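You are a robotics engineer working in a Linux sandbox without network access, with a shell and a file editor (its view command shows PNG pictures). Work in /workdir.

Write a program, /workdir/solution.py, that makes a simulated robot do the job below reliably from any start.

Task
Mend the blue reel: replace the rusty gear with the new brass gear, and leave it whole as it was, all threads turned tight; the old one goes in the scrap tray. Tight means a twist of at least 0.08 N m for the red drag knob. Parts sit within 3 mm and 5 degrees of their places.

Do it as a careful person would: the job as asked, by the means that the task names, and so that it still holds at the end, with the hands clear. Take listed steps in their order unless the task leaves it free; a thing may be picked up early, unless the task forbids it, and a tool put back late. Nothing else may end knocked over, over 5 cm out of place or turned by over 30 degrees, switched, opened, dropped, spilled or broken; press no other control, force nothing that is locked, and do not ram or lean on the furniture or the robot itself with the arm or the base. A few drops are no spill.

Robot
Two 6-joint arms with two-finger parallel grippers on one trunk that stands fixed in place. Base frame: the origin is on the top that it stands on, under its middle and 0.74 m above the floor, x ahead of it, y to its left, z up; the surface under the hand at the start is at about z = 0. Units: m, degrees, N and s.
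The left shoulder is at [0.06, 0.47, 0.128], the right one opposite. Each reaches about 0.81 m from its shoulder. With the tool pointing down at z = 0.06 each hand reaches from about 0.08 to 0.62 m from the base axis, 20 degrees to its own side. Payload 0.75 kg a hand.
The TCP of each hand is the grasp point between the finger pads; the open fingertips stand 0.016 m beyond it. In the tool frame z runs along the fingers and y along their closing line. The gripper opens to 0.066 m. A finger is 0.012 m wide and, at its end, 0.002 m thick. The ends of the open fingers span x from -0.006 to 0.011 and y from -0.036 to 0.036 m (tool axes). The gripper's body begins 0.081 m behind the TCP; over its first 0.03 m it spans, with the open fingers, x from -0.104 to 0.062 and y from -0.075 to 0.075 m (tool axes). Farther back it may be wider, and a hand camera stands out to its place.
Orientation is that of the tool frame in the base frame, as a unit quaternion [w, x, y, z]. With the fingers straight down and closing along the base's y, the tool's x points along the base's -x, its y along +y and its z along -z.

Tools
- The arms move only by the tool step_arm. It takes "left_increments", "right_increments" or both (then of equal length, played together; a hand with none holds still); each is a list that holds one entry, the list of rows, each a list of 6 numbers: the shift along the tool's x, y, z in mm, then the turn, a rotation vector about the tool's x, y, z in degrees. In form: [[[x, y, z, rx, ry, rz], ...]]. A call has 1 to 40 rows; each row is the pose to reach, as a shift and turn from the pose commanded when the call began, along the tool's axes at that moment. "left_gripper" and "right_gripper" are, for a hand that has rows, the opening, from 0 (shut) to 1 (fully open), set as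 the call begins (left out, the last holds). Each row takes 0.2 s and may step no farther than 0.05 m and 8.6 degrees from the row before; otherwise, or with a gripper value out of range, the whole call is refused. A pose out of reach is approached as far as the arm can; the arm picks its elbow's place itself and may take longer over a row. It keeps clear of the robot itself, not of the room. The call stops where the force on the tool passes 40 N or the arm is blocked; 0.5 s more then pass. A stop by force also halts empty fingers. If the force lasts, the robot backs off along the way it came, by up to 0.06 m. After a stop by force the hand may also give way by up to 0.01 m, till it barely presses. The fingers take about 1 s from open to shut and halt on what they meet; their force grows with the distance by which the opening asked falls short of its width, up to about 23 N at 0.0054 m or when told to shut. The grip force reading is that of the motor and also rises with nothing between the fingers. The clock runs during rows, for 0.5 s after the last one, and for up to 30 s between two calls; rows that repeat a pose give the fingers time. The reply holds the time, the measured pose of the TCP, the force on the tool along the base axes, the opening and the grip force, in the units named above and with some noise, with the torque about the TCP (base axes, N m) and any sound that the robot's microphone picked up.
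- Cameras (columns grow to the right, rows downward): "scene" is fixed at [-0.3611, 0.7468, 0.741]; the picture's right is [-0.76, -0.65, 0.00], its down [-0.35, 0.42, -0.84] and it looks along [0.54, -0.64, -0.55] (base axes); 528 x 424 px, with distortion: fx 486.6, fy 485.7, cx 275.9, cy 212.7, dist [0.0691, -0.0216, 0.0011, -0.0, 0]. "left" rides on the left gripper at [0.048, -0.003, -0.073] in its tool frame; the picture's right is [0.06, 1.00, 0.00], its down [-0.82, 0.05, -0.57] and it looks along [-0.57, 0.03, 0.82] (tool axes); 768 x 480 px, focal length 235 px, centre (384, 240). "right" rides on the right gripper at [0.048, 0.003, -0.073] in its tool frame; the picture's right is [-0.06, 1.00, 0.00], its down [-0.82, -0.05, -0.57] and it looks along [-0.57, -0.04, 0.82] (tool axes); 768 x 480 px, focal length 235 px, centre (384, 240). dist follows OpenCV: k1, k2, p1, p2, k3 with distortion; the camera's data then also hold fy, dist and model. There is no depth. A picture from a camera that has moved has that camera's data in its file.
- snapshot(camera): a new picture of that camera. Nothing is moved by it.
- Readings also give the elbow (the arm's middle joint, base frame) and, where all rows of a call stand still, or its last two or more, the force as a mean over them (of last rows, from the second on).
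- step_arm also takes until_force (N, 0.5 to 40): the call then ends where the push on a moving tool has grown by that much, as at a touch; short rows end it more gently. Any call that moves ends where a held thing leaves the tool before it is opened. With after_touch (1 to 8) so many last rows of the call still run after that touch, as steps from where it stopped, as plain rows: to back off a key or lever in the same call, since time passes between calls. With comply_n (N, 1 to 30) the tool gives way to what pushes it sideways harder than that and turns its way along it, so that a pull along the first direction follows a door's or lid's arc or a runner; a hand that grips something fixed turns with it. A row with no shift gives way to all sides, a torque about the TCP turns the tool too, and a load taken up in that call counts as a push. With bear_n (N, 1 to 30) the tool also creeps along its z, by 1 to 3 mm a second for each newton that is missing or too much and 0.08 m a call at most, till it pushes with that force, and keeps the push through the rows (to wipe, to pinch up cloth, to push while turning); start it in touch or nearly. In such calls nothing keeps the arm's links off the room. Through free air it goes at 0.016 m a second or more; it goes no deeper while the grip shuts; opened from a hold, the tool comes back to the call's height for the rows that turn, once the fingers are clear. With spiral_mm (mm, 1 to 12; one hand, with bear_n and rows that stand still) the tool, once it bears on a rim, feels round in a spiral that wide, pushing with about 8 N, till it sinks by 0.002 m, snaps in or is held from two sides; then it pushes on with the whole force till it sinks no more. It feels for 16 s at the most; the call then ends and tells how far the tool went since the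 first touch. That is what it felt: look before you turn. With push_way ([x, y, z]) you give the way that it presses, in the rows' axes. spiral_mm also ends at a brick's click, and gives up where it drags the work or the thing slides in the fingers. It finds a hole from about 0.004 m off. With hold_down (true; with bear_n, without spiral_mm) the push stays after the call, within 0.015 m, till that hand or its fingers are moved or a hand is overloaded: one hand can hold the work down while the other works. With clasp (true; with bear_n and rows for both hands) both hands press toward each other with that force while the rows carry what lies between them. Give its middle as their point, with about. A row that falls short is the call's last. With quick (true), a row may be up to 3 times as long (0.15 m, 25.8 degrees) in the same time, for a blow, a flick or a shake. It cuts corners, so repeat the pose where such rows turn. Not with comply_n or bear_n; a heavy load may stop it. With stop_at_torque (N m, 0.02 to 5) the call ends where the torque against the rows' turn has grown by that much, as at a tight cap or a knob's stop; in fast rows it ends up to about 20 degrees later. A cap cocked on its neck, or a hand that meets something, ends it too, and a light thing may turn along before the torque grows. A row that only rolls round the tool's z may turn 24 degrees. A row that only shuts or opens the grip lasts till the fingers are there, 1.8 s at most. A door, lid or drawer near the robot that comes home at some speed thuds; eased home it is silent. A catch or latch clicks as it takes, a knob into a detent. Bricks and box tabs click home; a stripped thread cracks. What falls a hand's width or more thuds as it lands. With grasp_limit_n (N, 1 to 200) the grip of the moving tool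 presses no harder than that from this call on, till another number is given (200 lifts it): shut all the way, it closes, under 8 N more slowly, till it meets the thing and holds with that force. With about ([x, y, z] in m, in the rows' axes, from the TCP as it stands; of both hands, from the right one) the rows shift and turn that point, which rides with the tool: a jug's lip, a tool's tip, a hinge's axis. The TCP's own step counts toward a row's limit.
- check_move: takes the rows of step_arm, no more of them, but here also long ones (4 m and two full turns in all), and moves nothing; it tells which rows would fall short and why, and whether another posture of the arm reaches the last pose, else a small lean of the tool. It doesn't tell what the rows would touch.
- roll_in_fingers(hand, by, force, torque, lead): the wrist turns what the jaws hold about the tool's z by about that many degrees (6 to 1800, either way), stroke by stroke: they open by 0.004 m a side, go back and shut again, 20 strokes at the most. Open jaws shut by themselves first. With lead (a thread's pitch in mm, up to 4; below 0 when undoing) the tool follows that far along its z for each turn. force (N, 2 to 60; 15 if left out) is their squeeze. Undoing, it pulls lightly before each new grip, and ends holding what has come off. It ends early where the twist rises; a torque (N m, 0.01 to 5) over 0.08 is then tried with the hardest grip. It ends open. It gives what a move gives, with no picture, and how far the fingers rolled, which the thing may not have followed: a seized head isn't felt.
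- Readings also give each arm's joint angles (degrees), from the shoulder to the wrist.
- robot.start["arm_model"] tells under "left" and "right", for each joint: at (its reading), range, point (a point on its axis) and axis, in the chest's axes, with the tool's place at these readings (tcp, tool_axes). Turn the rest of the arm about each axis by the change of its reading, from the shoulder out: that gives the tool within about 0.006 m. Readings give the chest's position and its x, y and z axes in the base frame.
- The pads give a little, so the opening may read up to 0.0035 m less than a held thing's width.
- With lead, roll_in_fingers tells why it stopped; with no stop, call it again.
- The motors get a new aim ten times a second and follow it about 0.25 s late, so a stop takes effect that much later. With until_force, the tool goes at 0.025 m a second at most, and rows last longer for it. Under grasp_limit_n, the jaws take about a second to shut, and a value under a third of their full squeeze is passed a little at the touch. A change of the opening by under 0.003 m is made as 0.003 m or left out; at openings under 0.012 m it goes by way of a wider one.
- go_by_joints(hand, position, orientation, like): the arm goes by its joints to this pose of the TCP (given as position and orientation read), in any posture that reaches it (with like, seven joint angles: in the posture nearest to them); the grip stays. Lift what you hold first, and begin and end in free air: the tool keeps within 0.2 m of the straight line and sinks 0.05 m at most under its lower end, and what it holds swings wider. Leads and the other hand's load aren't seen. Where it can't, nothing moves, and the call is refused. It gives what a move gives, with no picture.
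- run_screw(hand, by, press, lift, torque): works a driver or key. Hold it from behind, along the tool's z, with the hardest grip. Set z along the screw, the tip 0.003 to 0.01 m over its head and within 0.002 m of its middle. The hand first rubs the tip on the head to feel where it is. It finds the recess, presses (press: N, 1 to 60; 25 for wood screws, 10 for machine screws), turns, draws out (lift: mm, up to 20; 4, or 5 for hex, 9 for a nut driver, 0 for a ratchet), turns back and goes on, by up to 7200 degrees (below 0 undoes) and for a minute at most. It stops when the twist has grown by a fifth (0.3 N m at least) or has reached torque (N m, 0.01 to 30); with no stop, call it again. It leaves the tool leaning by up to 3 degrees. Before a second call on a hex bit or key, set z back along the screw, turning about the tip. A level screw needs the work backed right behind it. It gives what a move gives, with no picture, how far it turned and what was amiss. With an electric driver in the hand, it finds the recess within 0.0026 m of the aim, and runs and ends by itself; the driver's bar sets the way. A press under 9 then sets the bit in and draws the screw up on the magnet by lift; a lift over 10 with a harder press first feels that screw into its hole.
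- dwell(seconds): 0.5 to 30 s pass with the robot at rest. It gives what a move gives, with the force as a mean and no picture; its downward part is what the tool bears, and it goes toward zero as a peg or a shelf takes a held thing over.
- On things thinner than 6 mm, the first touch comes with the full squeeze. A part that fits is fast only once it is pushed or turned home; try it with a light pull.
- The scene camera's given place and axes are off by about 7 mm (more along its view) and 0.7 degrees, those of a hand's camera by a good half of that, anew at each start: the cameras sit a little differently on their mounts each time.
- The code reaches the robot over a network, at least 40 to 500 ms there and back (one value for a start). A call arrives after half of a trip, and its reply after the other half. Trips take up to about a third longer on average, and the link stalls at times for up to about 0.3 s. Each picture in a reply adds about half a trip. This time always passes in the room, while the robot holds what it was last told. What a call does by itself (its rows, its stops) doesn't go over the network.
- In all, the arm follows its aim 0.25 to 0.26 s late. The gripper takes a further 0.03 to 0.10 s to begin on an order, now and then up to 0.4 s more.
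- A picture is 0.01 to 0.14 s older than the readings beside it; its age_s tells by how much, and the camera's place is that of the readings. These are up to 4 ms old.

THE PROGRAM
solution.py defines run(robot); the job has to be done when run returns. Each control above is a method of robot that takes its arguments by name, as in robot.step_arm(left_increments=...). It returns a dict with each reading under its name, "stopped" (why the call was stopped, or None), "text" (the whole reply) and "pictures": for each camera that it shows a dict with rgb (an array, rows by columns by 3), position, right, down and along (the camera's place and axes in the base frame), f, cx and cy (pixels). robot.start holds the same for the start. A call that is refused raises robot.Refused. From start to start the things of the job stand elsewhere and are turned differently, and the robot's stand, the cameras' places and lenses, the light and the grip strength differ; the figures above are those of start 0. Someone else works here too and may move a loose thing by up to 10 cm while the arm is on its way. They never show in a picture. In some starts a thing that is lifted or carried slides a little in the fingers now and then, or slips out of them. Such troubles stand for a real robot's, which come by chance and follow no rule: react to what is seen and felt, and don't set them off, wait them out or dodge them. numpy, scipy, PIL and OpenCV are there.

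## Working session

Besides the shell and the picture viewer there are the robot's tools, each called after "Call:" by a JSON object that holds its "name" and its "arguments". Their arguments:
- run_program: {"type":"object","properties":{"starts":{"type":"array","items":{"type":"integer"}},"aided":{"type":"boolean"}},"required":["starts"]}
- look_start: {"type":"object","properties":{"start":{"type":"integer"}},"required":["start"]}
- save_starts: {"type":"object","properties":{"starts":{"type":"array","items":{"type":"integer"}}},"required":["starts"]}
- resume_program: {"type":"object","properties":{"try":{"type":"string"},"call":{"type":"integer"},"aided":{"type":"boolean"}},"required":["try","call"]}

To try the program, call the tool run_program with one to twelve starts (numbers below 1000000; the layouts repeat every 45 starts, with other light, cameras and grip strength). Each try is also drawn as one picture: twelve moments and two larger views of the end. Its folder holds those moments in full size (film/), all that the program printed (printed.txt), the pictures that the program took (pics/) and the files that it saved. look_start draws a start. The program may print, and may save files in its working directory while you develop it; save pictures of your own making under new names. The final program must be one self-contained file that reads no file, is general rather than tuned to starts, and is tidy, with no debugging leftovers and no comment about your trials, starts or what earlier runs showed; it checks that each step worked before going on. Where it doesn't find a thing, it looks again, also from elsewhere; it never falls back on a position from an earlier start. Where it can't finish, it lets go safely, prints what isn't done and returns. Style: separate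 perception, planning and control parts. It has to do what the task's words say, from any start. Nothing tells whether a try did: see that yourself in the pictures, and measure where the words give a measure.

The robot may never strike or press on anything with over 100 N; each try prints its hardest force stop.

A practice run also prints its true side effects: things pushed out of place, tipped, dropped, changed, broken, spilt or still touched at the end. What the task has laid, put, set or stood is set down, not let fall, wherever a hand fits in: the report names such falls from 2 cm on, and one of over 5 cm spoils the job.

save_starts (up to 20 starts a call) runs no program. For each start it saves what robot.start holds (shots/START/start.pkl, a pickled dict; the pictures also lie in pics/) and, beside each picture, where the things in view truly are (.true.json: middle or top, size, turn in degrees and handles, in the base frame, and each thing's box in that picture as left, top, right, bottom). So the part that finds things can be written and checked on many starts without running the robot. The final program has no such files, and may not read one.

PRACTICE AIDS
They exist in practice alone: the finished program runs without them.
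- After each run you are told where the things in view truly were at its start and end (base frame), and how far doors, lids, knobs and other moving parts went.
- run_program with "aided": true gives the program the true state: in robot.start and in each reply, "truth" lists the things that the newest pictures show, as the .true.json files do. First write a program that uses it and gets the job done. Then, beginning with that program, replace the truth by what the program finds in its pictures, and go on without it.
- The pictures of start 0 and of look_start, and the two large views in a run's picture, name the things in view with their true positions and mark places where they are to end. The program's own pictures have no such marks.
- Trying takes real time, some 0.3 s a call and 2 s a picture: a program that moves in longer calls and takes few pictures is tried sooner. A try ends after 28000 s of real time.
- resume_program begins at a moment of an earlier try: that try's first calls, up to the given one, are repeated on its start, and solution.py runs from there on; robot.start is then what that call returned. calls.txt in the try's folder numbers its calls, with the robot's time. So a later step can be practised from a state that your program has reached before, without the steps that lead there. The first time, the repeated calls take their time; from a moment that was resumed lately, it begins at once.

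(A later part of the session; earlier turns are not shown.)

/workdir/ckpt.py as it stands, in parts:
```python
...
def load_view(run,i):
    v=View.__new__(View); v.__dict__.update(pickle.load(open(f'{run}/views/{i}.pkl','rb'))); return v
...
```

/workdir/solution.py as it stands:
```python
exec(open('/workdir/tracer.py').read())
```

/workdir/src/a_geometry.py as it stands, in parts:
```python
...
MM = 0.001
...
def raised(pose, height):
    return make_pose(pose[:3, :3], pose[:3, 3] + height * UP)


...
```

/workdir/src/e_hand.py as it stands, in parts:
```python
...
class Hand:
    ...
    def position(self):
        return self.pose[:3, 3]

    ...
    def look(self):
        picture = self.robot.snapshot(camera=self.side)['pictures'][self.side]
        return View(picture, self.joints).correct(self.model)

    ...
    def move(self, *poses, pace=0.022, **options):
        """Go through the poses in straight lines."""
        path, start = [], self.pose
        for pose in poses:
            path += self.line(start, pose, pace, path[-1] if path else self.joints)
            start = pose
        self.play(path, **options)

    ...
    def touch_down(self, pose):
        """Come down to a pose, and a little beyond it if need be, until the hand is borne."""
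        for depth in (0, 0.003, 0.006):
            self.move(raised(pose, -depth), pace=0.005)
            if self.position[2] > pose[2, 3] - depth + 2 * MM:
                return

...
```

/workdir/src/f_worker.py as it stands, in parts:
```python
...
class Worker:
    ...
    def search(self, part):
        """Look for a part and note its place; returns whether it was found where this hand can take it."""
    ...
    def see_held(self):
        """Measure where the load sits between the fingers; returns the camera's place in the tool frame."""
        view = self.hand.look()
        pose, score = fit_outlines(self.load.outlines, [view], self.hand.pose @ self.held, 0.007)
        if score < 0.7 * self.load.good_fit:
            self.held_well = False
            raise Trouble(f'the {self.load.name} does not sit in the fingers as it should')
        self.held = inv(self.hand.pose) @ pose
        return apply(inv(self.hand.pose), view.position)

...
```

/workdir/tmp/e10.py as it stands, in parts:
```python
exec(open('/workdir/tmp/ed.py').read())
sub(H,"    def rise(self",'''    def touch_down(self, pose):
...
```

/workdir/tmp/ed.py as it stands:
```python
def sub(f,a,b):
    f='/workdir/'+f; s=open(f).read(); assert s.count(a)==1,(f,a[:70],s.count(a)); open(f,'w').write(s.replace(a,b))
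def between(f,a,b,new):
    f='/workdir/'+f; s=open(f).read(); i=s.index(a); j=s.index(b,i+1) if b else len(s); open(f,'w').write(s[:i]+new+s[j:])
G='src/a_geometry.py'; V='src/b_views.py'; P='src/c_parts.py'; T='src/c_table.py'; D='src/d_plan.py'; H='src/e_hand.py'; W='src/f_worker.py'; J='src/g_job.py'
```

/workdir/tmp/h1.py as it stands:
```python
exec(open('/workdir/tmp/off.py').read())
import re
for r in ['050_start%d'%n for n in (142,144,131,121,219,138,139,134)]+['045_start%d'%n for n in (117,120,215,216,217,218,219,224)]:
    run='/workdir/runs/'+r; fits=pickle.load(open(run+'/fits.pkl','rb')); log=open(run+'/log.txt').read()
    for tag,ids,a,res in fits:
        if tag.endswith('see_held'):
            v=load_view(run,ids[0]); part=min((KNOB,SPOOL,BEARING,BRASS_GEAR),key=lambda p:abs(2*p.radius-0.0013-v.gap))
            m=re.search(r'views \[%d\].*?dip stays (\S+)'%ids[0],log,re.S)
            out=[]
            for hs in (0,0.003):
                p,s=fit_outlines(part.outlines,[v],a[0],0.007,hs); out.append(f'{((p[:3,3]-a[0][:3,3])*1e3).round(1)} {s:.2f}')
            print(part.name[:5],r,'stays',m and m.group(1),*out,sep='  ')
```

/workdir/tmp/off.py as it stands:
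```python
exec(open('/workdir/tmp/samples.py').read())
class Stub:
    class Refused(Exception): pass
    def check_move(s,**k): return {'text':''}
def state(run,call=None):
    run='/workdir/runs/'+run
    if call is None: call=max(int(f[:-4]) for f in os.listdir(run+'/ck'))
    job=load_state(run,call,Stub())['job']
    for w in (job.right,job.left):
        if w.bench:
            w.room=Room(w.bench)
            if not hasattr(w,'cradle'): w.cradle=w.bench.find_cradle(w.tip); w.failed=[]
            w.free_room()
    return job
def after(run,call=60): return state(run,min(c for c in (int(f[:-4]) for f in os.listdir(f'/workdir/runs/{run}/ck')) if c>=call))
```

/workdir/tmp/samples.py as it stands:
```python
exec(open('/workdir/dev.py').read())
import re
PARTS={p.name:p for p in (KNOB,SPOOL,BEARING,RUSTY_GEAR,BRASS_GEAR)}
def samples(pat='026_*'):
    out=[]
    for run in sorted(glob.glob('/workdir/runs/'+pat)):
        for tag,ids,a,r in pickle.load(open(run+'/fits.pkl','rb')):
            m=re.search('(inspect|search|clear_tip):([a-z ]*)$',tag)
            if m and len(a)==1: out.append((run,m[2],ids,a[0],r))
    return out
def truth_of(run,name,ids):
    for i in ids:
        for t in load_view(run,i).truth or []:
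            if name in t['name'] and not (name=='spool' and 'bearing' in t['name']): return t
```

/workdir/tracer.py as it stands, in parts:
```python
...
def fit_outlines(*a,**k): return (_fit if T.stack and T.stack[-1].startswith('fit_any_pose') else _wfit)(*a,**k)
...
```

```bash
cd /workdir && timeout 500 python3 tmp/h1.py | sort
```

```text
beari  045_start117  stays  4.7  [-0.4 -0.2 -0. ] 0.33  [-0.3  0.1 -0.6] 0.33
beari  045_start117  stays  5.2  [ 0.  -0.8 -0. ] 0.29  [ 0.1 -0.5 -0.7] 0.29
beari  045_start120  stays  4.2  [-0.  0. -0.] 0.38  [-0.1 -0.1  0.2] 0.38
beari  045_start215  stays  4.9  [ 0.9 -1.   0. ] 0.18  [ 1.5  1.6 -5.1] 0.29
beari  045_start215  stays  4.9  [-0.4  0.2 -0. ] 0.32  [-0.4  0.4 -0.5] 0.32
beari  045_start216  stays  2.9  [-0.3  0.5  0. ] 0.41  [-0.4  0.   0.8] 0.41
beari  045_start217  stays  4.5  [-1.4  0.2 -0. ] 0.37  [-1.9  2.1  1.7] 0.38
beari  045_start217  stays  4.6  [-1.3  1.7 -0. ] 0.37  [-1.7  3.3  1.3] 0.37
beari  045_start218  stays  4.0  [ 0.8 -0.5 -0. ] 0.36  [ 0.7 -0.8  0.4] 0.36
beari  045_start219  stays  4.9  [ 0.  -1.7  0. ] 0.31  [ 0.1 -1.4 -0.6] 0.31
beari  045_start224  stays  7.0  [-0.6 -1.5 -0. ] 0.29  [-0.   0.9 -3.9] 0.36
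beari  050_start121  stays  5.2  [ 0.4 -0.7  0. ] 0.32  [ 0.5 -0.3 -0.7] 0.33
beari  050_start131  stays  4.8  [-0.2 -1.4 -0. ] 0.40  [-0.2 -0.9 -0.9] 0.41
beari  050_start134  stays  2.6  [0.2 0.2 0. ] 0.36  [-0.2 -1.3  2.6] 0.39
beari  050_start138  stays  5.4  [-0.5  0.4  0. ] 0.38  [-0.5  0.6 -0.6] 0.38
beari  050_start139  stays  4.6  [-1.9 -0.9 -0. ] 0.40  [-1.8 -0.2 -1.3] 0.41
beari  050_start142  stays  5.2  [-1.4 -0.3 -0. ] 0.28  [-1.1  0.4 -1.5] 0.29
beari  050_start144  stays  5.0  [-0.5 -0.2 -0. ] 0.37  [-0.4  0.5 -1.3] 0.38
beari  050_start219  stays  5.1  [ 0.7 -0.9 -0. ] 0.29  [ 0.8 -0.3 -1.1] 0.30
brass  045_start117  stays  5.8  [-0.9  2.3 -0. ] 0.57  [-0.8  1.5 -0.7] 0.58
brass  045_start120  stays  5.0  [-1.  -0.5 -0. ] 0.54  [-1.3  1.4  1.4] 0.54
brass  045_start120  stays  6.7  [ 1.8  2.6 -0. ] 0.53  [ 1.9  1.4 -1. ] 0.53
brass  045_start215  stays  4.3  [-0.6  0.9 -0. ] 0.59  [-0.2 -0.5 -1.1] 0.59
brass  045_start216  stays  5.1  [ 0.   0.9 -0. ] 0.55  [-0.3  3.2  1.7] 0.55
brass  045_start217  stays  5.4  [0.  1.3 0. ] 0.55  [ 0.2  0.1 -1. ] 0.56
brass  045_start218  stays  4.2  [-0.9 -1.5  0. ] 0.57  [-0.8 -1.8 -0.3] 0.57
brass  045_start219  stays  4.2  [-0.2 -0.4  0. ] 0.59  [-0.4  1.2  1.1] 0.59
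brass  045_start224  stays  4.7  [-1.6 -0.1  0. ] 0.58  [-1.4 -0.8 -1.4] 0.58
brass  050_start121  stays  4.2  [ 0.2 -0.3 -0. ] 0.52  [ 0.3 -0.6 -0.6] 0.52
brass  050_start131  stays  3.7  [-0.7  0.5 -0. ] 0.62  [-0.3 -0.8 -1. ] 0.62
brass  050_start134  stays  4.8  [-1.1  0.1 -0. ] 0.55  [-1.1 -0.1 -0.3] 0.55
brass  050_start138  stays  5.2  [ 0.8 -0.5 -0. ] 0.53  [ 1.4 -2.  -3.2] 0.54
brass  050_start139  stays  5.0  [-0.6  0.5  0. ] 0.59  [-0.6  0.5 -0. ] 0.59
brass  050_start142  stays  4.0  [ 0.6 -1.6  0. ] 0.58  [ 0.4 -0.6  0.7] 0.58
brass  050_start144  stays  5.3  [-1.2  2.4 -0. ] 0.59  [-0.6 -0.1 -2.3] 0.60
brass  050_start219  stays  5.0  [-1.1  0.2 -0. ] 0.60  [-1.3  1.   0.6] 0.60
drag   045_start117  stays  8.4  [ 0.4 -0.9 -0. ] 0.37  [ 0.5  0.7 -4. ] 0.52
drag   045_start120  stays  4.4  [-0.1  0.3 -0. ] 0.47  [-0.3 -0.4  1.4] 0.49
drag   045_start120  stays  4.5  [-0.3 -0.3 -0. ] 0.48  [-0.5 -1.2  1.6] 0.51
drag   045_start215  stays  6.3  [ 0.9 -0.5  0. ] 0.34  [ 1.8  0.8 -3.6] 0.51
drag   045_start216  stays  4.5  [ 0.4 -0.2  0. ] 0.49  [ 0.3 -0.8  1.2] 0.51
drag   045_start217  stays  6.0  [-0.3  0.1  0. ] 0.49  [-0.3  0.2 -0.2] 0.49
drag   045_start218  stays  3.5  [0.4 0.1 0. ] 0.46  [ 0.1 -0.9  2.2] 0.53
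drag   045_start219  stays  9.0  [ 0.1 -0.9 -0. ] 0.36  [-0.1  0.7 -3.9] 0.51
drag   045_start224  stays  8.1  [ 0.4 -0.6 -0. ] 0.46  [ 0.4  0.5 -2.4] 0.53
drag   045_start224  stays  9.1  [ 0.1 -0.6  0. ] 0.38  [ 0.3  0.9 -3.6] 0.54
drag   050_start121  stays  4.9  [-0.2 -1.2 -0. ] 0.51  [-0.1 -1.1 -0.1] 0.51
drag   050_start131  stays  4.8  [-1.5 -0.8 -0. ] 0.49  [-1.4 -0.9  0.2] 0.49
drag   050_start134  stays  4.0  [ 1.7  0.4 -0. ] 0.45  [ 1.5 -0.7  2.2] 0.51
drag   050_start138  stays  5.3  [-0.5  0.1 -0. ] 0.53  [-0.6  0.   0.2] 0.53
drag   050_start139  stays  4.6  [-0.5 -0.5 -0. ] 0.49  [-0.5 -0.3 -0.4] 0.49
drag   050_start142  stays  5.2  [-0.8  0.7  0. ] 0.50  [-0.7  1.  -0.6] 0.51
drag   050_start144  stays  3.5  [ 0.9 -0.9 -0. ] 0.45  [ 0.7 -2.   2.1] 0.52
drag   050_start219  stays  4.6  [ 0.3 -0.3 -0. ] 0.50  [ 0.3 -0.6  0.7] 0.50
spool  045_start117  stays  9.6  [-0.5 -1.4 -0. ] 0.46  [ 0.7  2.2 -6.2] 0.70
spool  045_start120  stays  4.5  [-0.7 -0.6 -0. ] 0.69  [-0.5  0.6 -1.5] 0.71
spool  045_start215  stays  4.8  [ 0.5 -0.6 -0. ] 0.67  [ 0.7  0.7 -1.7] 0.69
spool  045_start216  stays  4.0  [-0.5 -0.1  0. ] 0.69  [-0.3  0.7 -1. ] 0.70
spool  045_start217  stays  4.9  [ 1.5 -1.4  0. ] 0.67  [ 2.  -0.  -1.8] 0.70
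spool  045_start218  stays  9.0  [-2.  -2.6 -0. ] 0.39  [-0.4  1.3 -7.2] 0.70
spool  045_start219  stays  4.7  [-0.9 -0.  -0. ] 0.64  [-0.6  1.5 -1.9] 0.68
spool  045_start219  stays  8.6  [-0.  -1.1 -0. ] 0.40  [ 0.8  2.9 -5.8] 0.68
spool  045_start224  stays  8.9  [-0.1 -1.3 -0. ] 0.43  [ 0.7  3.1 -5.7] 0.70
spool  050_start121  stays  5.6  [-1.3 -0.2 -0. ] 0.63  [-0.9  1.7 -2.4] 0.69
spool  050_start131  stays  5.5  [-1.6 -0.5  0. ] 0.60  [-1.4  1.7 -3.2] 0.69
spool  050_start134  stays  5.2  [ 2.7 -0.7  0. ] 0.68  [ 3.   0.6 -1.7] 0.71
spool  050_start138  stays  5.5  [-0.3  0.1  0. ] 0.67  [ 0.1  1.5 -2.1] 0.71
spool  050_start139  stays  4.0  [-1.6  1.8 -0. ] 0.66  [-1.3  3.4 -1.9] 0.70
spool  050_start139  stays  8.3  [-1.5 -7.  -0. ] 0.33  [-0.   1.1 -7.8] 0.71
spool  050_start142  stays  5.0  [-1.  -0.2  0. ] 0.65  [-0.7  1.2 -2.1] 0.69
spool  050_start144  stays  3.6  [-0.   0.8  0. ] 0.71  [-0.1  0.5  0.4] 0.71
spool  050_start219  stays  4.8  [-0.2 -0.1 -0. ] 0.62  [ 0.2  1.7 -2.3] 0.68
```

```bash
cd /workdir && cat > tmp/h2.py <<'E'
exec(open('/workdir/tmp/off.py').read())
import re
for r in ['050_start%d'%n for n in (142,144,131,121,219,138,139,134)]+['045_start%d'%n for n in (117,120,215,216,217,218,219,224)]:
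    run='/workdir/runs/'+r; fits=pickle.load(open(run+'/fits.pkl','rb')); log=open(run+'/log.txt').read()
    for tag,ids,a,res in fits:
        if tag.endswith('see_held'):
            v=load_view(run,ids[0]); part=min((KNOB,SPOOL,BEARING,BRASS_GEAR),key=lambda p:abs(2*p.radius-0.0013-v.gap))
            m=re.search(r'views \[%d\].*?dip stays (\S+)'%ids[0],log,re.S)
            out=[];ss=[]
            for hs in (0,0.004):
                p,s=fit_outlines(part.outlines,[v],raised(a[0],-hs),0.007); out.append(f'{((p[:3,3]-a[0][:3,3])*1e3).round(1)} {s:.2f}'); ss.append(s)
            print(part.name[:5],r,'stays',m and m.group(1),*out,f'ratio {ss[1]/ss[0]:.2f}',sep='  ')
E
timeout 500 python3 tmp/h2.py | sort | awk '$NF>1.05'
```

```text
beari  045_start215  stays  4.9  [ 0.9 -1.   0. ] 0.18  [ 1.3  1.  -4. ] 0.28  ratio 1.57
beari  045_start224  stays  7.0  [-0.6 -1.5 -0. ] 0.29  [-0.  1. -4.] 0.36  ratio 1.26
drag   045_start117  stays  8.4  [ 0.4 -0.9 -0. ] 0.37  [ 0.5  0.7 -4. ] 0.52  ratio 1.42
drag   045_start215  stays  6.3  [ 0.9 -0.5  0. ] 0.34  [ 1.8  1.  -4. ] 0.50  ratio 1.48
drag   045_start219  stays  9.0  [ 0.1 -0.9 -0. ] 0.36  [-0.1  0.8 -4. ] 0.51  ratio 1.43
drag   045_start224  stays  8.1  [ 0.4 -0.6 -0. ] 0.46  [ 0.5  1.3 -4. ] 0.51  ratio 1.10
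drag   045_start224  stays  9.1  [ 0.1 -0.6  0. ] 0.38  [ 0.3  1.1 -4. ] 0.53  ratio 1.42
spool  045_start117  stays  9.6  [-0.5 -1.4 -0. ] 0.46  [ 0.2  0.8 -4. ] 0.67  ratio 1.44
spool  045_start218  stays  9.0  [-2.  -2.6 -0. ] 0.39  [-1.  -0.7 -4. ] 0.64  ratio 1.64
spool  045_start219  stays  8.6  [-0.  -1.1 -0. ] 0.40  [ 0.5  1.5 -4. ] 0.65  ratio 1.63
spool  045_start224  stays  8.9  [-0.1 -1.3 -0. ] 0.43  [ 0.5  1.6 -4. ] 0.67  ratio 1.56
spool  050_start121  stays  5.6  [-1.3 -0.2 -0. ] 0.63  [-0.5  3.  -4. ] 0.67  ratio 1.07
spool  050_start131  stays  5.5  [-1.6 -0.5  0. ] 0.60  [-1.3  2.3 -4. ] 0.69  ratio 1.14
spool  050_start139  stays  8.3  [-1.5 -7.  -0. ] 0.33  [-0.4 -1.6 -4. ] 0.54  ratio 1.66
spool  050_start219  stays  4.8  [-0.2 -0.1 -0. ] 0.62  [ 0.6  3.2 -4. ] 0.65  ratio 1.06
```

```bash
cd /workdir && python3 - <<'E'
exec(open('tmp/ed.py').read())
sub(H,"""        for depth in (0, 0.003, 0.006):
            self.move(raised(pose, -depth), pace=0.005)
            if self.position[2] > pose[2, 3] - depth + 2 * MM:""","""        for depth in (0, 0.002, 0.004, 0.006):
            self.move(raised(pose, -depth), pace=0.005)
            if self.position[2] > pose[2, 3] - depth + 1.5 * MM:""")
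sub(W,"""        view = self.hand.look()
        pose, score = fit_outlines(self.load.outlines, [view], self.hand.pose @ self.held, 0.007)
        if score < 0.7""","""        view, expected = self.hand.look(), self.hand.pose @ self.held
        as_taken, slid = (fit_outlines(self.load.outlines, [view], raised(expected, -way), 0.007) for way in (0, 0.004))
        pose, score = slid if slid[1] > 1.3 * as_taken[1] else as_taken
        if score < 0.7""")
E
tmp/trace; python3 tmp/names.py; ls runs | tail -12; tmp/ev 050_start138 | head -120
```

```text
undefined set()
unused {None, 'run', '_', '__init__'}
attrs? set()
long [] 2064
047_start146
047_start147
048_start142
049_start142
050_start121
050_start131
050_start134
050_start138
050_start139
050_start142
050_start144
050_start219
 0 ===== survey
 9 TRUE brass gear [229. 393. 6. 0.]
 9 TRUE gold spool [155. 0. 133. 0.]
 9 TRUE red drag knob [155. 0. 169. 0.]
 9 TRUE blue reel [168. 21. 91. 0.]
 9 TRUE scrap tray [139. -203. 11. 0.]
 132 ===== unscrew_knob
 259 TRUE red drag knob [155. 0. 175. 0.]
 263 ===== strip_reel
 269 < grip held [0.9 0.1 16.2] t179.8 lean 0
 271 < choose_place ([264.2 -158.1 2.6], 105) leans {np.float64(0.0)} room 23
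 271 > set_down [264.2 -158.1 2.6] 105 0 
 294 TRUE red drag knob [259. -151. 10. 0.]
 304 < grip held [0.7 1.1 48.7] t179.9 lean 0
 307 < choose_place ([264.2 -278.1 2.6], 45) leans {np.float64(0.0)} room 25
 307 > set_down [264.2 -278.1 2.6] 45 0 
 331 TRUE spool bearing [156. 0. 125. 0.]
 331 TRUE gold spool [261. -272. 26. 0.]
 331 TRUE rusty gear [155. 0. 116. 0.]
 342 < grip held [1.4 0.2 18.3] t179.8 lean 0
 345 < choose_place ([192.2 -326.1 2.6], 45) leans {np.float64(0.0)} room 27
 345 > set_down [192.2 -326.1 2.6] 45 0 
 375 ===== scrap_rusty_gear
 382 TRUE spool bearing [190. -321. 4. 0.]
 413 < grip held [1.8 0.4 18.5] t179.8 lean 0
 416 < choose_grasp (22.27, 0, 0) pitch 0 askew 0.00 room 26
 416 > set_down [144. -208. 6.6] 22.27 0 
 436 TRUE rusty gear [140. -204. 10. 0.]
 456 ===== build_reel
 484 < choose_grasp (-15.97, 0, 0) pitch 0 askew 0.00 room 21
 509 !! grip the fingers do not hold the brass gear
 509 > recover #228
 524 TRUE brass gear [271. 304. 6. 0.]
 534 > search brass gear #240
 534 > orbit [228. 388. 24.2] 
 576 < fit_any_pose views [59, 60, 61, 62] from [228. 388. 12.2] -> ([234.1 379.3 21.4] t158.8, 0.09519) middle [235.9 378.6 16.3]
 650 < new_things views [63, 64, 65, 66, 67, 68, 69, 70, 71, 72, 73] [206.9 27.5 9.1] [200.6 2.9 70.1] [268.8 298.9 6.2] [121.5 -203.8 
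 650 > orbit [206.9 27.5 24.2] 
 703 < fit_any_pose views [74, 75, 76, 77] from [206.9 27.5 12.2] -> ([181. 26.6 16.6] t55.8, 0.2443) middle [180.9 22. 19.7]
 703 > orbit [268.8 298.9 24.2] 
 757 < fit_any_pose views [78, 79, 80, 81] from [268.8 298.9 12.2] -> ([270.1 299.3 2.6] t3.4, 0.5217) middle [270. 299.6 8.1]
 757 < choose_grasp (-39.02, 0, 0) pitch 0 askew 0.00 room 97
 788 < choose_grasp (-39.02, 0, 0) pitch 0 askew 0.00 room 97
 804 < grip held [0.6 -0.9 17.8] t179.7 lean 0
 811 TRUE brass gear [155. -1. 194. 0.]
 819 TRUE brass gear [156. 0. 166. 2.]
 819 < load_has_shifted False brass gear true tilt [2]
 838 TRUE brass gear [156. 0. 116. 0.]
 865 < grip held [2.9 0.2 16.9] t179.9 lean 0
 873 TRUE spool bearing [154. 1. 191. 1.]
 893 TRUE spool bearing [156. 2. 167. 2.]
 893 < load_has_shifted False bearing true tilt [2]
 904 TRUE spool bearing [155. 0. 125. 0.]
 930 < grip held [3.4 0.3 49.6] t179.7 lean 0
 937 TRUE gold spool [155. 2. 215. 1.]
 955 TRUE gold spool [156. 2. 166. 3.]
 955 < load_has_shifted False spool true tilt [3]
 966 TRUE gold spool [155. 0. 133. 0.]
 992 < grip held [1.5 0.1 15.5] t179.8 lean 0
 999 TRUE red drag knob [154. 1. 198. 0.]
 1017 TRUE red drag knob [155. 1. 175. 0.]
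 1017 < load_has_shifted False drag knob true tilt [0]
 1029 ===== screw_knob_tight
 1234 > recover #552
 1337 STOP stopped in row 33 (right hand): the torque grew by the amount asked [163.1 -3.9 177.8] gap 0.0364
 1347 TRUE red drag knob [155. 0. 169. 0.]
 1374 ===== withdraw
```

```bash
cd /workdir && tmp/lt 050_start138 1029 1345 | cut -c1-170 | grep -v "^ *[0-9]* *#" | head -150
```

```text
 1029 < fit_outlines views [111, 112, 113] from [163.4 -4.5 176.5] t0.0 -> ([163.7 -4.2 180.] t0.0, 0.5417)
 1029 < read_reel count 4 tip [163.7 -4.2 173.5] axis [163.7 -4.2 173.5] lift 6.5
 1029 ===== screw_knob_tight
 1029 > run_knob_down #478
 1035 < move [164.8 -3. 195.] err [1.1 1.2 -0.1] gap 0.05
 1037 < move [164.5 -3.4 183.5] err [0.9 0.9 0.4] gap 0.05
 1050 < move [164.1 -3.3 194.7] err [0.5 0.9 0.2] gap 0.05
 1051 < move [164. -3.1 183.1] err [0.3 1.2 0.6] gap 0.05
 1064 < move [164. -3.7 194.] err [0.3 0.5 0.2] gap 0.0504
 1065 < move [164. -3.4 182.3] err [0.3 0.8 0.5] gap 0.0504
 1078 < move [163.9 -3.1 193.8] err [0.2 1.2 0.7] gap 0.0504
 1080 < move [164.1 -2.8 181.9] err [0.4 1.4 0.8] gap 0.0504
 1082 < move [163.8 -4.5 180.6] err [0.4 0.9 0.1] gap 0.0504
 1094 < move [164.1 -2.7 191.1] err [0.4 1.6 -1.4] gap 0.0496
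 1096 < move [163.9 -2.1 179.6] err [0.3 2.1 -0.9] gap 0.0496
 1098 < move [163.5 -4.9 181.1] err [-0. 1.1 0.2] gap 0.0496
 1111 < move [163.8 -3.1 191.7] err [0.2 1.1 -0.2] gap 0.0496
 1112 < move [163.6 -3.6 180.9] err [-0.1 0.6 1.] gap 0.0496
 1133 < move [163.6 -4.2 190.9] err [-0.1 -0. -0.4] gap 0.0496
 1134 < move [164. -3. 179.5] err [0.4 1.2 0.2] gap 0.0496
 1156 < move [163.4 -3.7 191.] err [-0.3 0.5 0.4] gap 0.0504
 1157 < move [163.4 -3.5 180.2] err [-0.3 0.7 1.5] gap 0.0504
 1159 < move [163.6 -4.7 177.6] err [-0.3 0.1 0.2] gap 0.0504
 1219 < move [163.5 -3.4 207.6] err [0.6 0.9 -0.9] gap 0.0508
 1230 < travel [162.9 -5.2 208.] err [-0.8 -1. -0.6] gap 0.0656
 1234 < fit_outlines views [114, 115, 116] from [163.7 -4.2 176.5] t0.0 -> ([163.8 -3.9 178.2] t0.0, 0.5398)
 1234 < read_reel count 4 tip [163.8 -3.9 173.5] axis [163.8 -3.9 173.5] lift 4.6
 1234 > recover #552
 1244 < travel [164.5 -2. 209.] err [0.7 1.9 0.4] gap 0.0656
 1248 < fit_outlines views [117, 118, 119] from [163.8 -3.9 176.5] t0.0 -> ([163.7 -3.8 178.1] t0.0, 0.5435)
 1248 < read_reel count 4 tip [163.7 -3.8 173.5] axis [163.7 -3.8 173.5] lift 4.5
 1248 > run_knob_down #562
 1255 < move [164.4 -2.5 192.2] err [0.7 1.2 -1.5] gap 0.0496
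 1256 < move [164.6 -2.9 181.6] err [0.9 0.9 -0.1] gap 0.0496
 1268 < move [163.3 -3. 192.] err [-0.5 0.7 -1.1] gap 0.0496
 1270 < move [163.7 -2.7 180.8] err [-0.1 1. -0.3] gap 0.0496
 1282 < move [163.9 -2.7 194.9] err [0.2 1.1 2.5] gap 0.0496
 1284 < move [164.8 -2.7 183.7] err [1. 1.1 3.3] gap 0.0496
 1286 < move [162.1 -3.6 178.8] err [-0.8 1.1 1.] gap 0.0496
 1288 < move [164.7 -3.1 180.4] err [0.5 1.6 1.9] gap 0.0496
 1321 < move [163.3 -2.1 196.4] err [-0.4 1.7 5.2] gap 0.0504
 1323 < move [163.9 -2.3 183.4] err [0.2 1.4 4.2] gap 0.0504
 1325 < move [164. -4. 176.3] err [0.4 0.9 0.4] gap 0.0504
 1327 < move [164.1 -4.3 178.6] err [0.7 0.4 1.6] gap 0.0504
 1337 STOP stopped in row 33 (right hand): the torque grew by the amount asked [163.1 -3.9 177.8] gap 0.0364
 1341 < move [163.5 -3.9 205.8] err [0.3 0.1 -2.7] gap 0.0504
```

```bash
cd /workdir && tmp/build && python3 -c "import ast;ast.parse(open('solution.py').read())" && wc -l solution.py && head -40 solution.py && grep -n "open(\|truth\|pickle\|import" solution.py; cp solution.py old/solution_051.py; cp -r src old/src_051
```

```text
2066 solution.py
2066 solution.py
"""Replace the rusty gear of the fishing reel with the brass one.

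Lengths are in metres and angles in degrees unless a name says otherwise.
Poses are 4 x 4 matrices in the base frame.
"""
from dataclasses import dataclass
from functools import lru_cache
from itertools import product

import cv2
import numpy as np
import scipy.sparse as sparse
from scipy.ndimage import distance_transform_edt, map_coordinates
from scipy.spatial.transform import Rotation

# =============================================================================
# Geometry
# =============================================================================

MM = 0.001
UP = np.array([0.0, 0.0, 1.0])
inv = np.linalg.inv


class Trouble(Exception):
    """A step could not be done."""


def unit(v):
    return v / np.linalg.norm(v, axis=-1, keepdims=True)


def turn(axis, angle):
    return Rotation.from_euler(axis, angle, degrees=True).as_matrix()


def nearest_rotation(matrix):
    u, _, v = np.linalg.svd(matrix)
    return u @ v

6:from dataclasses import dataclass
7:from functools import lru_cache
8:from itertools import product
10:import cv2
11:import numpy as np
12:import scipy.sparse as sparse
13:from scipy.ndimage import distance_transform_edt, map_coordinates
14:from scipy.spatial.transform import Rotation
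```

Call:
{"name": "run_program", "arguments": {"starts": [148,149,150,151,152,153,154,155,156,157,158,159]}}

```text
start 148: the program ran to its end; ended at 849 s after 464 calls; force stops 0; side effects: none; picture: runs/051_start148/film.png
truly, at the start (base frame, m): brass gear middle [0.071, 0.332, 0.006], turned -59.0 degrees; gold spool middle [0.155, -0.05, 0.133], turned -90.0 degrees; red drag knob middle [0.155, -0.05, 0.169], turned -90.0 degrees; surf scrap top [0.129, -0.238, 0.004], turned -100.0 degrees; leaflet middle [0.448, -0.184, 0.133], turned -94.0 degrees; blue reel middle [0.169, -0.029, 0.091], turned -90.0 degrees; reel cradle middle [0.155, -0.05, 0.02], turned -90.0 degrees; scrap tray middle [0.129, -0.238, 0.011], turned -100.0 degrees; service mat middle [0.125, 0.19, 0.002], turned -90.0 degrees
truly, at the end (base frame, m): brass gear middle [0.155, -0.05, 0.116], turned -45.0 degrees; spool bearing middle [0.155, -0.05, 0.125], turned -90.0 degrees; gold spool middle [0.155, -0.05, 0.133], turned -93.0 degrees; red drag knob middle [0.155, -0.05, 0.169], turned -40.0 degrees; rusty gear middle [0.127, -0.237, 0.01], turned -153.0 degrees; surf scrap top [0.129, -0.238, 0.004], turned -100.0 degrees; scrap tray middle [0.129, -0.238, 0.011], turned -100.0 degrees; service mat middle [0.125, 0.19, 0.002], turned -90.0 degrees; leaflet middle [0.448, -0.184, 0.133], turned -94.0 degrees; blue reel middle [0.169, -0.03, 0.091], turned -91.0 degrees; reel cradle middle [0.155, -0.05, 0.02], turned -90.0 degrees
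The reel is mended.

start 149: the program ran to its end; ended at 895 s after 439 calls; force stops 0; side effects: none; picture: runs/051_start149/film.png
truly, at the start (base frame, m): brass gear middle [0.048, 0.184, 0.01], turned -50.0 degrees; gold spool middle [0.155, -0.05, 0.133], turned -90.0 degrees; red drag knob middle [0.155, -0.05, 0.169], turned -90.0 degrees; surf scrap top [0.086, -0.267, 0.004], turned -126.0 degrees; leaflet middle [0.447, -0.179, 0.133], turned -74.0 degrees; white bulk line middle [0.68, -0.505, 0.038], turned -85.0 degrees; scrap tray middle [0.086, -0.267, 0.011], turned -126.0 degrees
truly, at the end (base frame, m): brass gear middle [0.155, -0.05, 0.116], turned -37.0 degrees; spool bearing middle [0.155, -0.05, 0.125], turned -88.0 degrees; gold spool middle [0.155, -0.05, 0.133], turned -91.0 degrees; red drag knob middle [0.155, -0.05, 0.169], turned 21.0 degrees; rusty gear middle [0.086, -0.267, 0.01], turned -53.0 degrees; surf scrap top [0.086, -0.267, 0.004], turned -126.0 degrees; scrap tray middle [0.086, -0.267, 0.011], turned -126.0 degrees; leaflet middle [0.447, -0.179, 0.133], turned -74.0 degrees; service mat middle [0.109, 0.192, 0.002], turned -109.0 degrees; blue reel middle [0.169, -0.03, 0.091], turned -91.0 degrees; reel cradle middle [0.155, -0.05, 0.02], turned -90.0 degrees
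The reel is mended.

start 150: the program ran to its end; ended at 1105 s after 566 calls; force stops 0; side effects: none; picture: runs/051_start150/film.png
truly, at the start (base frame, m): brass gear middle [0.062, 0.076, 0.006], turned 70.0 degrees; gold spool middle [0.155, -0.05, 0.133], turned -90.0 degrees; red drag knob middle [0.155, -0.05, 0.169], turned -90.0 degrees; surf scrap top [0.143, -0.242, 0.004], turned -96.0 degrees; leaflet middle [0.401, -0.172, 0.133], turned -91.0 degrees; scrap tray middle [0.143, -0.242, 0.011], turned -96.0 degrees; blue reel middle [0.169, -0.029, 0.091], turned -90.0 degrees; reel cradle middle [0.155, -0.05, 0.02], turned -90.0 degrees; service mat middle [0.12, 0.217, 0.002], turned -96.0 degrees
truly, at the end (base frame, m): brass gear middle [0.155, -0.05, 0.116], turned -75.0 degrees; spool bearing middle [0.154, -0.05, 0.125], turned -123.0 degrees; gold spool middle [0.155, -0.05, 0.133], turned -109.0 degrees; red drag knob middle [0.155, -0.05, 0.169], turned -37.0 degrees; rusty gear middle [0.143, -0.242, 0.01], turned -137.0 degrees; surf scrap top [0.143, -0.242, 0.004], turned -96.0 degrees; scrap tray middle [0.143, -0.242, 0.011], turned -96.0 degrees; leaflet middle [0.401, -0.172, 0.133], turned -91.0 degrees; service mat middle [0.12, 0.217, 0.002], turned -96.0 degrees; blue reel middle [0.169, -0.03, 0.091], turned -91.0 degrees; reel cradle middle [0.155, -0.05, 0.02], turned -90.0 degrees
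Trouble: the fingers do not hold the spool.
The reel is mended.

start 151: the program ran to its end; ended at 763 s after 435 calls; force stops 0; side effects: none; picture: runs/051_start151/film.png
truly, at the start (base frame, m): brass gear middle [0.236, 0.118, 0.006], turned 82.0 degrees; gold spool middle [0.155, -0.05, 0.133], turned -90.0 degrees; red drag knob middle [0.155, -0.05, 0.169], turned -90.0 degrees; leaflet middle [0.446, -0.187, 0.133], turned -91.0 degrees; blue reel middle [0.169, -0.029, 0.091], turned -90.0 degrees; scrap tray middle [0.144, -0.233, 0.011], turned -115.0 degrees; reel cradle middle [0.155, -0.05, 0.02], turned -90.0 degrees
truly, at the end (base frame, m): brass gear middle [0.155, -0.05, 0.116], turned 65.0 degrees; spool bearing middle [0.155, -0.05, 0.125], turned -90.0 degrees; gold spool middle [0.155, -0.05, 0.133], turned -91.0 degrees; red drag knob middle [0.155, -0.05, 0.169], turned 19.0 degrees; rusty gear middle [0.146, -0.234, 0.01], turned -167.0 degrees; surf scrap top [0.144, -0.233, 0.004], turned -115.0 degrees; scrap tray middle [0.144, -0.233, 0.011], turned -115.0 degrees; leaflet middle [0.446, -0.187, 0.133], turned -91.0 degrees; service mat middle [0.102, 0.196, 0.002], turned -100.0 degrees; blue reel middle [0.169, -0.03, 0.091], turned -91.0 degrees; reel cradle middle [0.155, -0.05, 0.02], turned -90.0 degrees
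The reel is mended.

start 152: the program ran to its end; ended at 1076 s after 566 calls; force stops 0; side effects: none; picture: runs/051_start152/film.png
truly, at the start (base frame, m): brass gear middle [0.151, 0.115, 0.01], turned 41.0 degrees; gold spool middle [0.155, -0.05, 0.133], turned -90.0 degrees; red drag knob middle [0.155, -0.05, 0.169], turned -90.0 degrees; surf scrap top [0.088, -0.224, 0.004], turned -125.0 degrees; leaflet middle [0.45, -0.241, 0.133], turned -92.0 degrees; scrap tray middle [0.088, -0.224, 0.011], turned -125.0 degrees; blue reel middle [0.169, -0.029, 0.091], turned -90.0 degrees
truly, at the end (base frame, m): brass gear middle [0.155, -0.05, 0.116], turned 37.0 degrees; gold spool middle [0.155, -0.05, 0.133], turned -113.0 degrees; red drag knob middle [0.155, -0.05, 0.169], turned -40.0 degrees; rusty gear middle [0.087, -0.224, 0.01], turned -33.0 degrees; surf scrap top [0.088, -0.224, 0.004], turned -125.0 degrees; leaflet middle [0.45, -0.241, 0.133], turned -92.0 degrees; scrap tray middle [0.088, -0.224, 0.011], turned -125.0 degrees; service mat middle [0.094, 0.187, 0.002], turned -103.0 degrees; blue reel middle [0.169, -0.03, 0.091], turned -91.0 degrees; reel cradle middle [0.155, -0.05, 0.02], turned -90.0 degrees
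Trouble: the right arm stopped in row 13 (right hand): the held thing left the tool; the commanded pose is now the measured one.
Trouble: the spool is not where it was.
The reel is mended.

start 153: the program ran to its end; ended at 913 s after 478 calls; force stops 0; side effects: none; picture: runs/051_start153/film.png
truly, at the start (base frame, m): brass gear middle [0.085, 0.086, 0.009], turned 105.0 degrees; gold spool middle [0.155, -0.05, 0.133], turned -90.0 degrees; red drag knob middle [0.155, -0.05, 0.169], turned -90.0 degrees; surf scrap top [0.127, -0.286, 0.004], turned -105.0 degrees; leaflet middle [0.467, -0.206, 0.133], turned -83.0 degrees; scrap tray middle [0.127, -0.286, 0.011], turned -105.0 degrees; blue reel middle [0.169, -0.029, 0.091], turned -90.0 degrees
truly, at the end (base frame, m): brass gear middle [0.155, -0.05, 0.116], turned 132.0 degrees; spool bearing middle [0.155, -0.05, 0.125], turned -90.0 degrees; gold spool middle [0.155, -0.05, 0.133], turned -91.0 degrees; red drag knob middle [0.155, -0.05, 0.169], turned -34.0 degrees; rusty gear middle [0.126, -0.286, 0.01], turned -96.0 degrees; surf scrap top [0.127, -0.286, 0.004], turned -105.0 degrees; scrap tray middle [0.127, -0.286, 0.011], turned -105.0 degrees; service mat middle [0.128, 0.184, 0.002], turned -98.0 degrees; leaflet middle [0.467, -0.206, 0.133], turned -83.0 degrees; blue reel middle [0.169, -0.029, 0.091], turned -91.0 degrees; reel cradle middle [0.155, -0.05, 0.02], turned -90.0 degrees
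The reel is mended.

start 154: the program ran to its end; ended at 886 s after 492 calls; force stops 0; side effects: none; picture: runs/051_start154/film.png
truly, at the start (base frame, m): brass gear middle [0.231, 0.336, 0.008], turned 28.0 degrees; gold spool middle [0.155, 0.0, 0.133], turned -90.0 degrees; red drag knob middle [0.155, 0.0, 0.169], turned -90.0 degrees; surf scrap top [0.149, -0.168, 0.004], turned -90.0 degrees; blue reel middle [0.169, 0.021, 0.091], turned -90.0 degrees; service mat middle [0.138, 0.264, 0.002], turned -90.0 degrees; reel cradle middle [0.155, 0.0, 0.02], turned -90.0 degrees; leaflet middle [0.44, -0.137, 0.133], turned -95.0 degrees
truly, at the end (base frame, m): brass gear middle [0.155, 0.0, 0.116], turned -13.0 degrees; gold spool middle [0.155, 0.0, 0.133], turned -91.0 degrees; red drag knob middle [0.155, 0.0, 0.169], turned 55.0 degrees; rusty gear middle [0.149, -0.168, 0.01], turned -144.0 degrees; surf scrap top [0.149, -0.168, 0.004], turned -90.0 degrees; service mat middle [0.138, 0.264, 0.002], turned -90.0 degrees; scrap tray middle [0.149, -0.168, 0.011], turned -90.0 degrees; leaflet middle [0.44, -0.137, 0.133], turned -95.0 degrees; blue reel middle [0.169, 0.02, 0.091], turned -91.0 degrees
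Trouble: the fingers do not hold the drag knob.
The reel is mended.

start 155: the program ran to its end; ended at 1211 s after 531 calls; force stops 0; side effects: none; picture: runs/051_start155/film.png
truly, at the start (base frame, m): brass gear middle [0.264, 0.114, 0.006], turned 10.0 degrees; gold spool middle [0.155, -0.05, 0.133], turned -90.0 degrees; red drag knob middle [0.155, -0.05, 0.169], turned -90.0 degrees; surf scrap top [0.145, -0.257, 0.004], turned -69.0 degrees; leaflet middle [0.41, -0.217, 0.133], turned -106.0 degrees; scrap tray middle [0.145, -0.257, 0.011], turned -69.0 degrees; blue reel middle [0.169, -0.029, 0.091], turned -90.0 degrees; reel cradle middle [0.155, -0.05, 0.02], turned -90.0 degrees
truly, at the end (base frame, m): brass gear middle [0.155, -0.05, 0.116], turned -10.0 degrees; spool bearing middle [0.155, -0.049, 0.125], turned 26.0 degrees; gold spool middle [0.155, -0.049, 0.133], turned -91.0 degrees; red drag knob middle [0.155, -0.05, 0.169], turned -37.0 degrees; rusty gear middle [0.145, -0.258, 0.01], turned -129.0 degrees; surf scrap top [0.145, -0.257, 0.004], turned -69.0 degrees; leaflet middle [0.41, -0.217, 0.133], turned -106.0 degrees; scrap tray middle [0.145, -0.257, 0.011], turned -69.0 degrees; service mat middle [0.09, 0.219, 0.002], turned -90.0 degrees; blue reel middle [0.169, -0.029, 0.091], turned -91.0 degrees; reel cradle middle [0.155, -0.05, 0.02], turned -90.0 degrees
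Trouble: the fingers do not hold the bearing.
The reel is mended.

start 156: the program ran to its end; ended at 847 s after 429 calls; force stops 0; side effects: none; picture: runs/051_start156/film.png
truly, at the start (base frame, m): brass gear middle [0.332, 0.088, 0.006], turned 1.0 degrees; gold spool middle [0.155, -0.05, 0.133], turned -90.0 degrees; red drag knob middle [0.155, -0.05, 0.169], turned -90.0 degrees; surf scrap top [0.161, -0.24, 0.004], turned -87.0 degrees; leaflet middle [0.4, -0.201, 0.133], turned -100.0 degrees; scrap tray middle [0.161, -0.24, 0.011], turned -87.0 degrees; blue reel middle [0.169, -0.029, 0.091], turned -90.0 degrees; reel cradle middle [0.155, -0.05, 0.02], turned -90.0 degrees
truly, at the end (base frame, m): brass gear middle [0.155, -0.05, 0.116], turned -23.0 degrees; spool bearing middle [0.155, -0.05, 0.125], turned -90.0 degrees; gold spool middle [0.155, -0.05, 0.133], turned -91.0 degrees; red drag knob middle [0.155, -0.05, 0.169], turned -37.0 degrees; rusty gear middle [0.159, -0.242, 0.01], turned -141.0 degrees; surf scrap top [0.161, -0.24, 0.004], turned -87.0 degrees; leaflet middle [0.4, -0.201, 0.133], turned -100.0 degrees; scrap tray middle [0.161, -0.24, 0.011], turned -87.0 degrees; service mat middle [0.116, 0.188, 0.002], turned -112.0 degrees; blue reel middle [0.169, -0.03, 0.091], turned -91.0 degrees; reel cradle middle [0.155, -0.05, 0.02], turned -90.0 degrees
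The reel is mended.

start 157: the program ran to its end; ended at 1171 s after 606 calls; force stops 0; side effects: none; picture: runs/051_start157/film.png
truly, at the start (base frame, m): brass gear middle [0.14, 0.337, 0.01], turned 173.0 degrees; gold spool middle [0.155, 0.0, 0.133], turned -90.0 degrees; red drag knob middle [0.155, 0.0, 0.169], turned -90.0 degrees; surf scrap top [0.157, -0.195, 0.004], turned -118.0 degrees; leaflet middle [0.399, -0.171, 0.133], turned -92.0 degrees; blue reel middle [0.168, 0.021, 0.091], turned -90.0 degrees; reel cradle middle [0.155, 0.0, 0.02], turned -90.0 degrees; scrap tray middle [0.157, -0.195, 0.011], turned -118.0 degrees; service mat middle [0.152, 0.266, 0.002], turned -76.0 degrees
truly, at the end (base frame, m): brass gear middle [0.155, 0.0, 0.116], turned 156.0 degrees; gold spool middle [0.155, 0.0, 0.133], turned -91.0 degrees; red drag knob middle [0.155, 0.0, 0.169], turned 6.0 degrees; rusty gear middle [0.158, -0.192, 0.01], turned -168.0 degrees; surf scrap top [0.157, -0.195, 0.004], turned -118.0 degrees; service mat middle [0.152, 0.266, 0.002], turned -76.0 degrees; leaflet middle [0.399, -0.171, 0.133], turned -92.0 degrees; scrap tray middle [0.157, -0.195, 0.011], turned -118.0 degrees; blue reel middle [0.169, 0.02, 0.091], turned -91.0 degrees
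Trouble: the spool sticks on the shaft.
Trouble: the drag knob does not go onto the shaft.
The reel is mended.

start 158: the program ran to its end; ended at 826 s after 435 calls; force stops 0; side effects: none; picture: runs/051_start158/film.png
truly, at the start (base frame, m): brass gear middle [0.158, 0.137, 0.01], turned -125.0 degrees; gold spool middle [0.155, -0.05, 0.133], turned -90.0 degrees; red drag knob middle [0.155, -0.05, 0.169], turned -90.0 degrees; surf scrap top [0.111, -0.214, 0.004], turned -80.0 degrees; leaflet middle [0.403, -0.193, 0.133], turned -89.0 degrees; scrap tray middle [0.111, -0.214, 0.011], turned -80.0 degrees; blue reel middle [0.169, -0.029, 0.091], turned -90.0 degrees; reel cradle middle [0.155, -0.05, 0.02], turned -90.0 degrees
truly, at the end (base frame, m): brass gear middle [0.155, -0.05, 0.116], turned -132.0 degrees; spool bearing middle [0.155, -0.05, 0.125], turned -89.0 degrees; gold spool middle [0.155, -0.05, 0.133], turned -92.0 degrees; red drag knob middle [0.155, -0.05, 0.169], turned -40.0 degrees; rusty gear middle [0.112, -0.216, 0.01], turned -158.0 degrees; surf scrap top [0.111, -0.214, 0.004], turned -80.0 degrees; leaflet middle [0.403, -0.193, 0.133], turned -89.0 degrees; scrap tray middle [0.111, -0.214, 0.011], turned -80.0 degrees; service mat middle [0.128, 0.207, 0.002], turned -87.0 degrees; blue reel middle [0.169, -0.029, 0.091], turned -91.0 degrees; reel cradle middle [0.155, -0.05, 0.02], turned -90.0 degrees
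The reel is mended.

start 159: the program ran to its end; ended at 782 s after 438 calls; force stops 0; side effects: none; picture: runs/051_start159/film.png
truly, at the start (base frame, m): brass gear middle [0.072, 0.203, 0.01], turned 121.0 degrees; gold spool middle [0.155, -0.05, 0.133], turned -90.0 degrees; red drag knob middle [0.155, -0.05, 0.169], turned -90.0 degrees; surf scrap top [0.126, -0.266, 0.004], turned -95.0 degrees; leaflet middle [0.417, -0.227, 0.133], turned -83.0 degrees; blue reel middle [0.169, -0.029, 0.091], turned -90.0 degrees; scrap tray middle [0.126, -0.266, 0.011], turned -95.0 degrees; reel cradle middle [0.155, -0.05, 0.02], turned -90.0 degrees
truly, at the end (base frame, m): brass gear middle [0.155, -0.05, 0.116], turned 118.0 degrees; spool bearing middle [0.155, -0.05, 0.125], turned -89.0 degrees; gold spool middle [0.155, -0.05, 0.133], turned -91.0 degrees; red drag knob middle [0.155, -0.05, 0.169], turned 19.0 degrees; rusty gear middle [0.126, -0.266, 0.01], turned -163.0 degrees; surf scrap top [0.126, -0.266, 0.004], turned -95.0 degrees; leaflet middle [0.417, -0.227, 0.133], turned -83.0 degrees; scrap tray middle [0.126, -0.266, 0.011], turned -95.0 degrees; service mat middle [0.119, 0.22, 0.002], turned -93.0 degrees; blue reel middle [0.169, -0.03, 0.091], turned -91.0 degrees; reel cradle middle [0.155, -0.05, 0.02], turned -90.0 degrees
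The reel is mended.
```

```bash
cd /workdir; for n in 152 154 157; do echo == $n; ls runs/051_start$n/pics | grep png | wc -l; grep -n "snapshot" runs/051_start$n/calls.txt | wc -l; done; ls runs/051_start157/pics | grep png | tail -70 | tr '\n' ' '; ls tmp | head -100 | tr '\n' ' '
```

```text
== 152
126
123
== 154
103
100
== 157
111
108
201_right.png 203_right.png 206_right.png 209_right.png 211_right.png 213_right.png 235_right.png 240_right.png 243_right.png 245_right.png 247_right.png 250_right.png 253_left.png 255_left.png 257_left.png 265_left.png 268_left.png 270_left.png 291_left.png 293_left.png 295_left.png 305_left.png 307_left.png 309_left.png 319_left.png 326_left.png 334_right.png 336_right.png 338_right.png 345_right.png 347_right.png 349_right.png 359_right.png 366_right.png 373_right.png 375_right.png 377_right.png 387_right.png 389_right.png 391_right.png 400_right.png 411_right.png 420_right.png 422_right.png 424_right.png 433_right.png 435_right.png 437_right.png 446_right.png 525_right.png 527_right.png 529_right.png 537_right.png 540_right.png 543_right.png 547_right.png 552_right.png 554_right.png 556_right.png 568_right.png 575_right.png 580_right.png 582_right.png 584_right.png 633_right.png 635_right.png 637_right.png 653_right.png 655_right.png 657_right.png S.pkl a.png all.py bear.py build cal017.pkl cal1.py cal2.py cal3.py cal4.py chg.py cover.py drops.py e1.py e10.py e2.py e3.py e4.py e5.py e6.py e7.py e8.py e9.py ed.py ev fr2.py fr3.py fric.py g1.py g2.py g3.py g4.py h1.py h2.py ins.py lg lt m121.pkl mem.py memlog.txt mk.py mount.py names.py off.py p1.py p2.py q.py r1.py reach.py rebuild.py s1.py s2.py s3.py s4.py s5.py s6.py s7.py samples.py sc0.png sc1.png sc2.png t1.py t2.py tab.py tips.py tips2.py tipsA.txt tipsB.txt trace tray.py tray2.py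 truths.pkl v1.py v109.pkl v2.py v3.py v4.py v5.py v6.py v7.py vv.pkl vv116.pkl vv117.pkl vv120.pkl w1.py w2.py x1.py x2.py x3.py y1.py y2.py y3.py y4.py 
```

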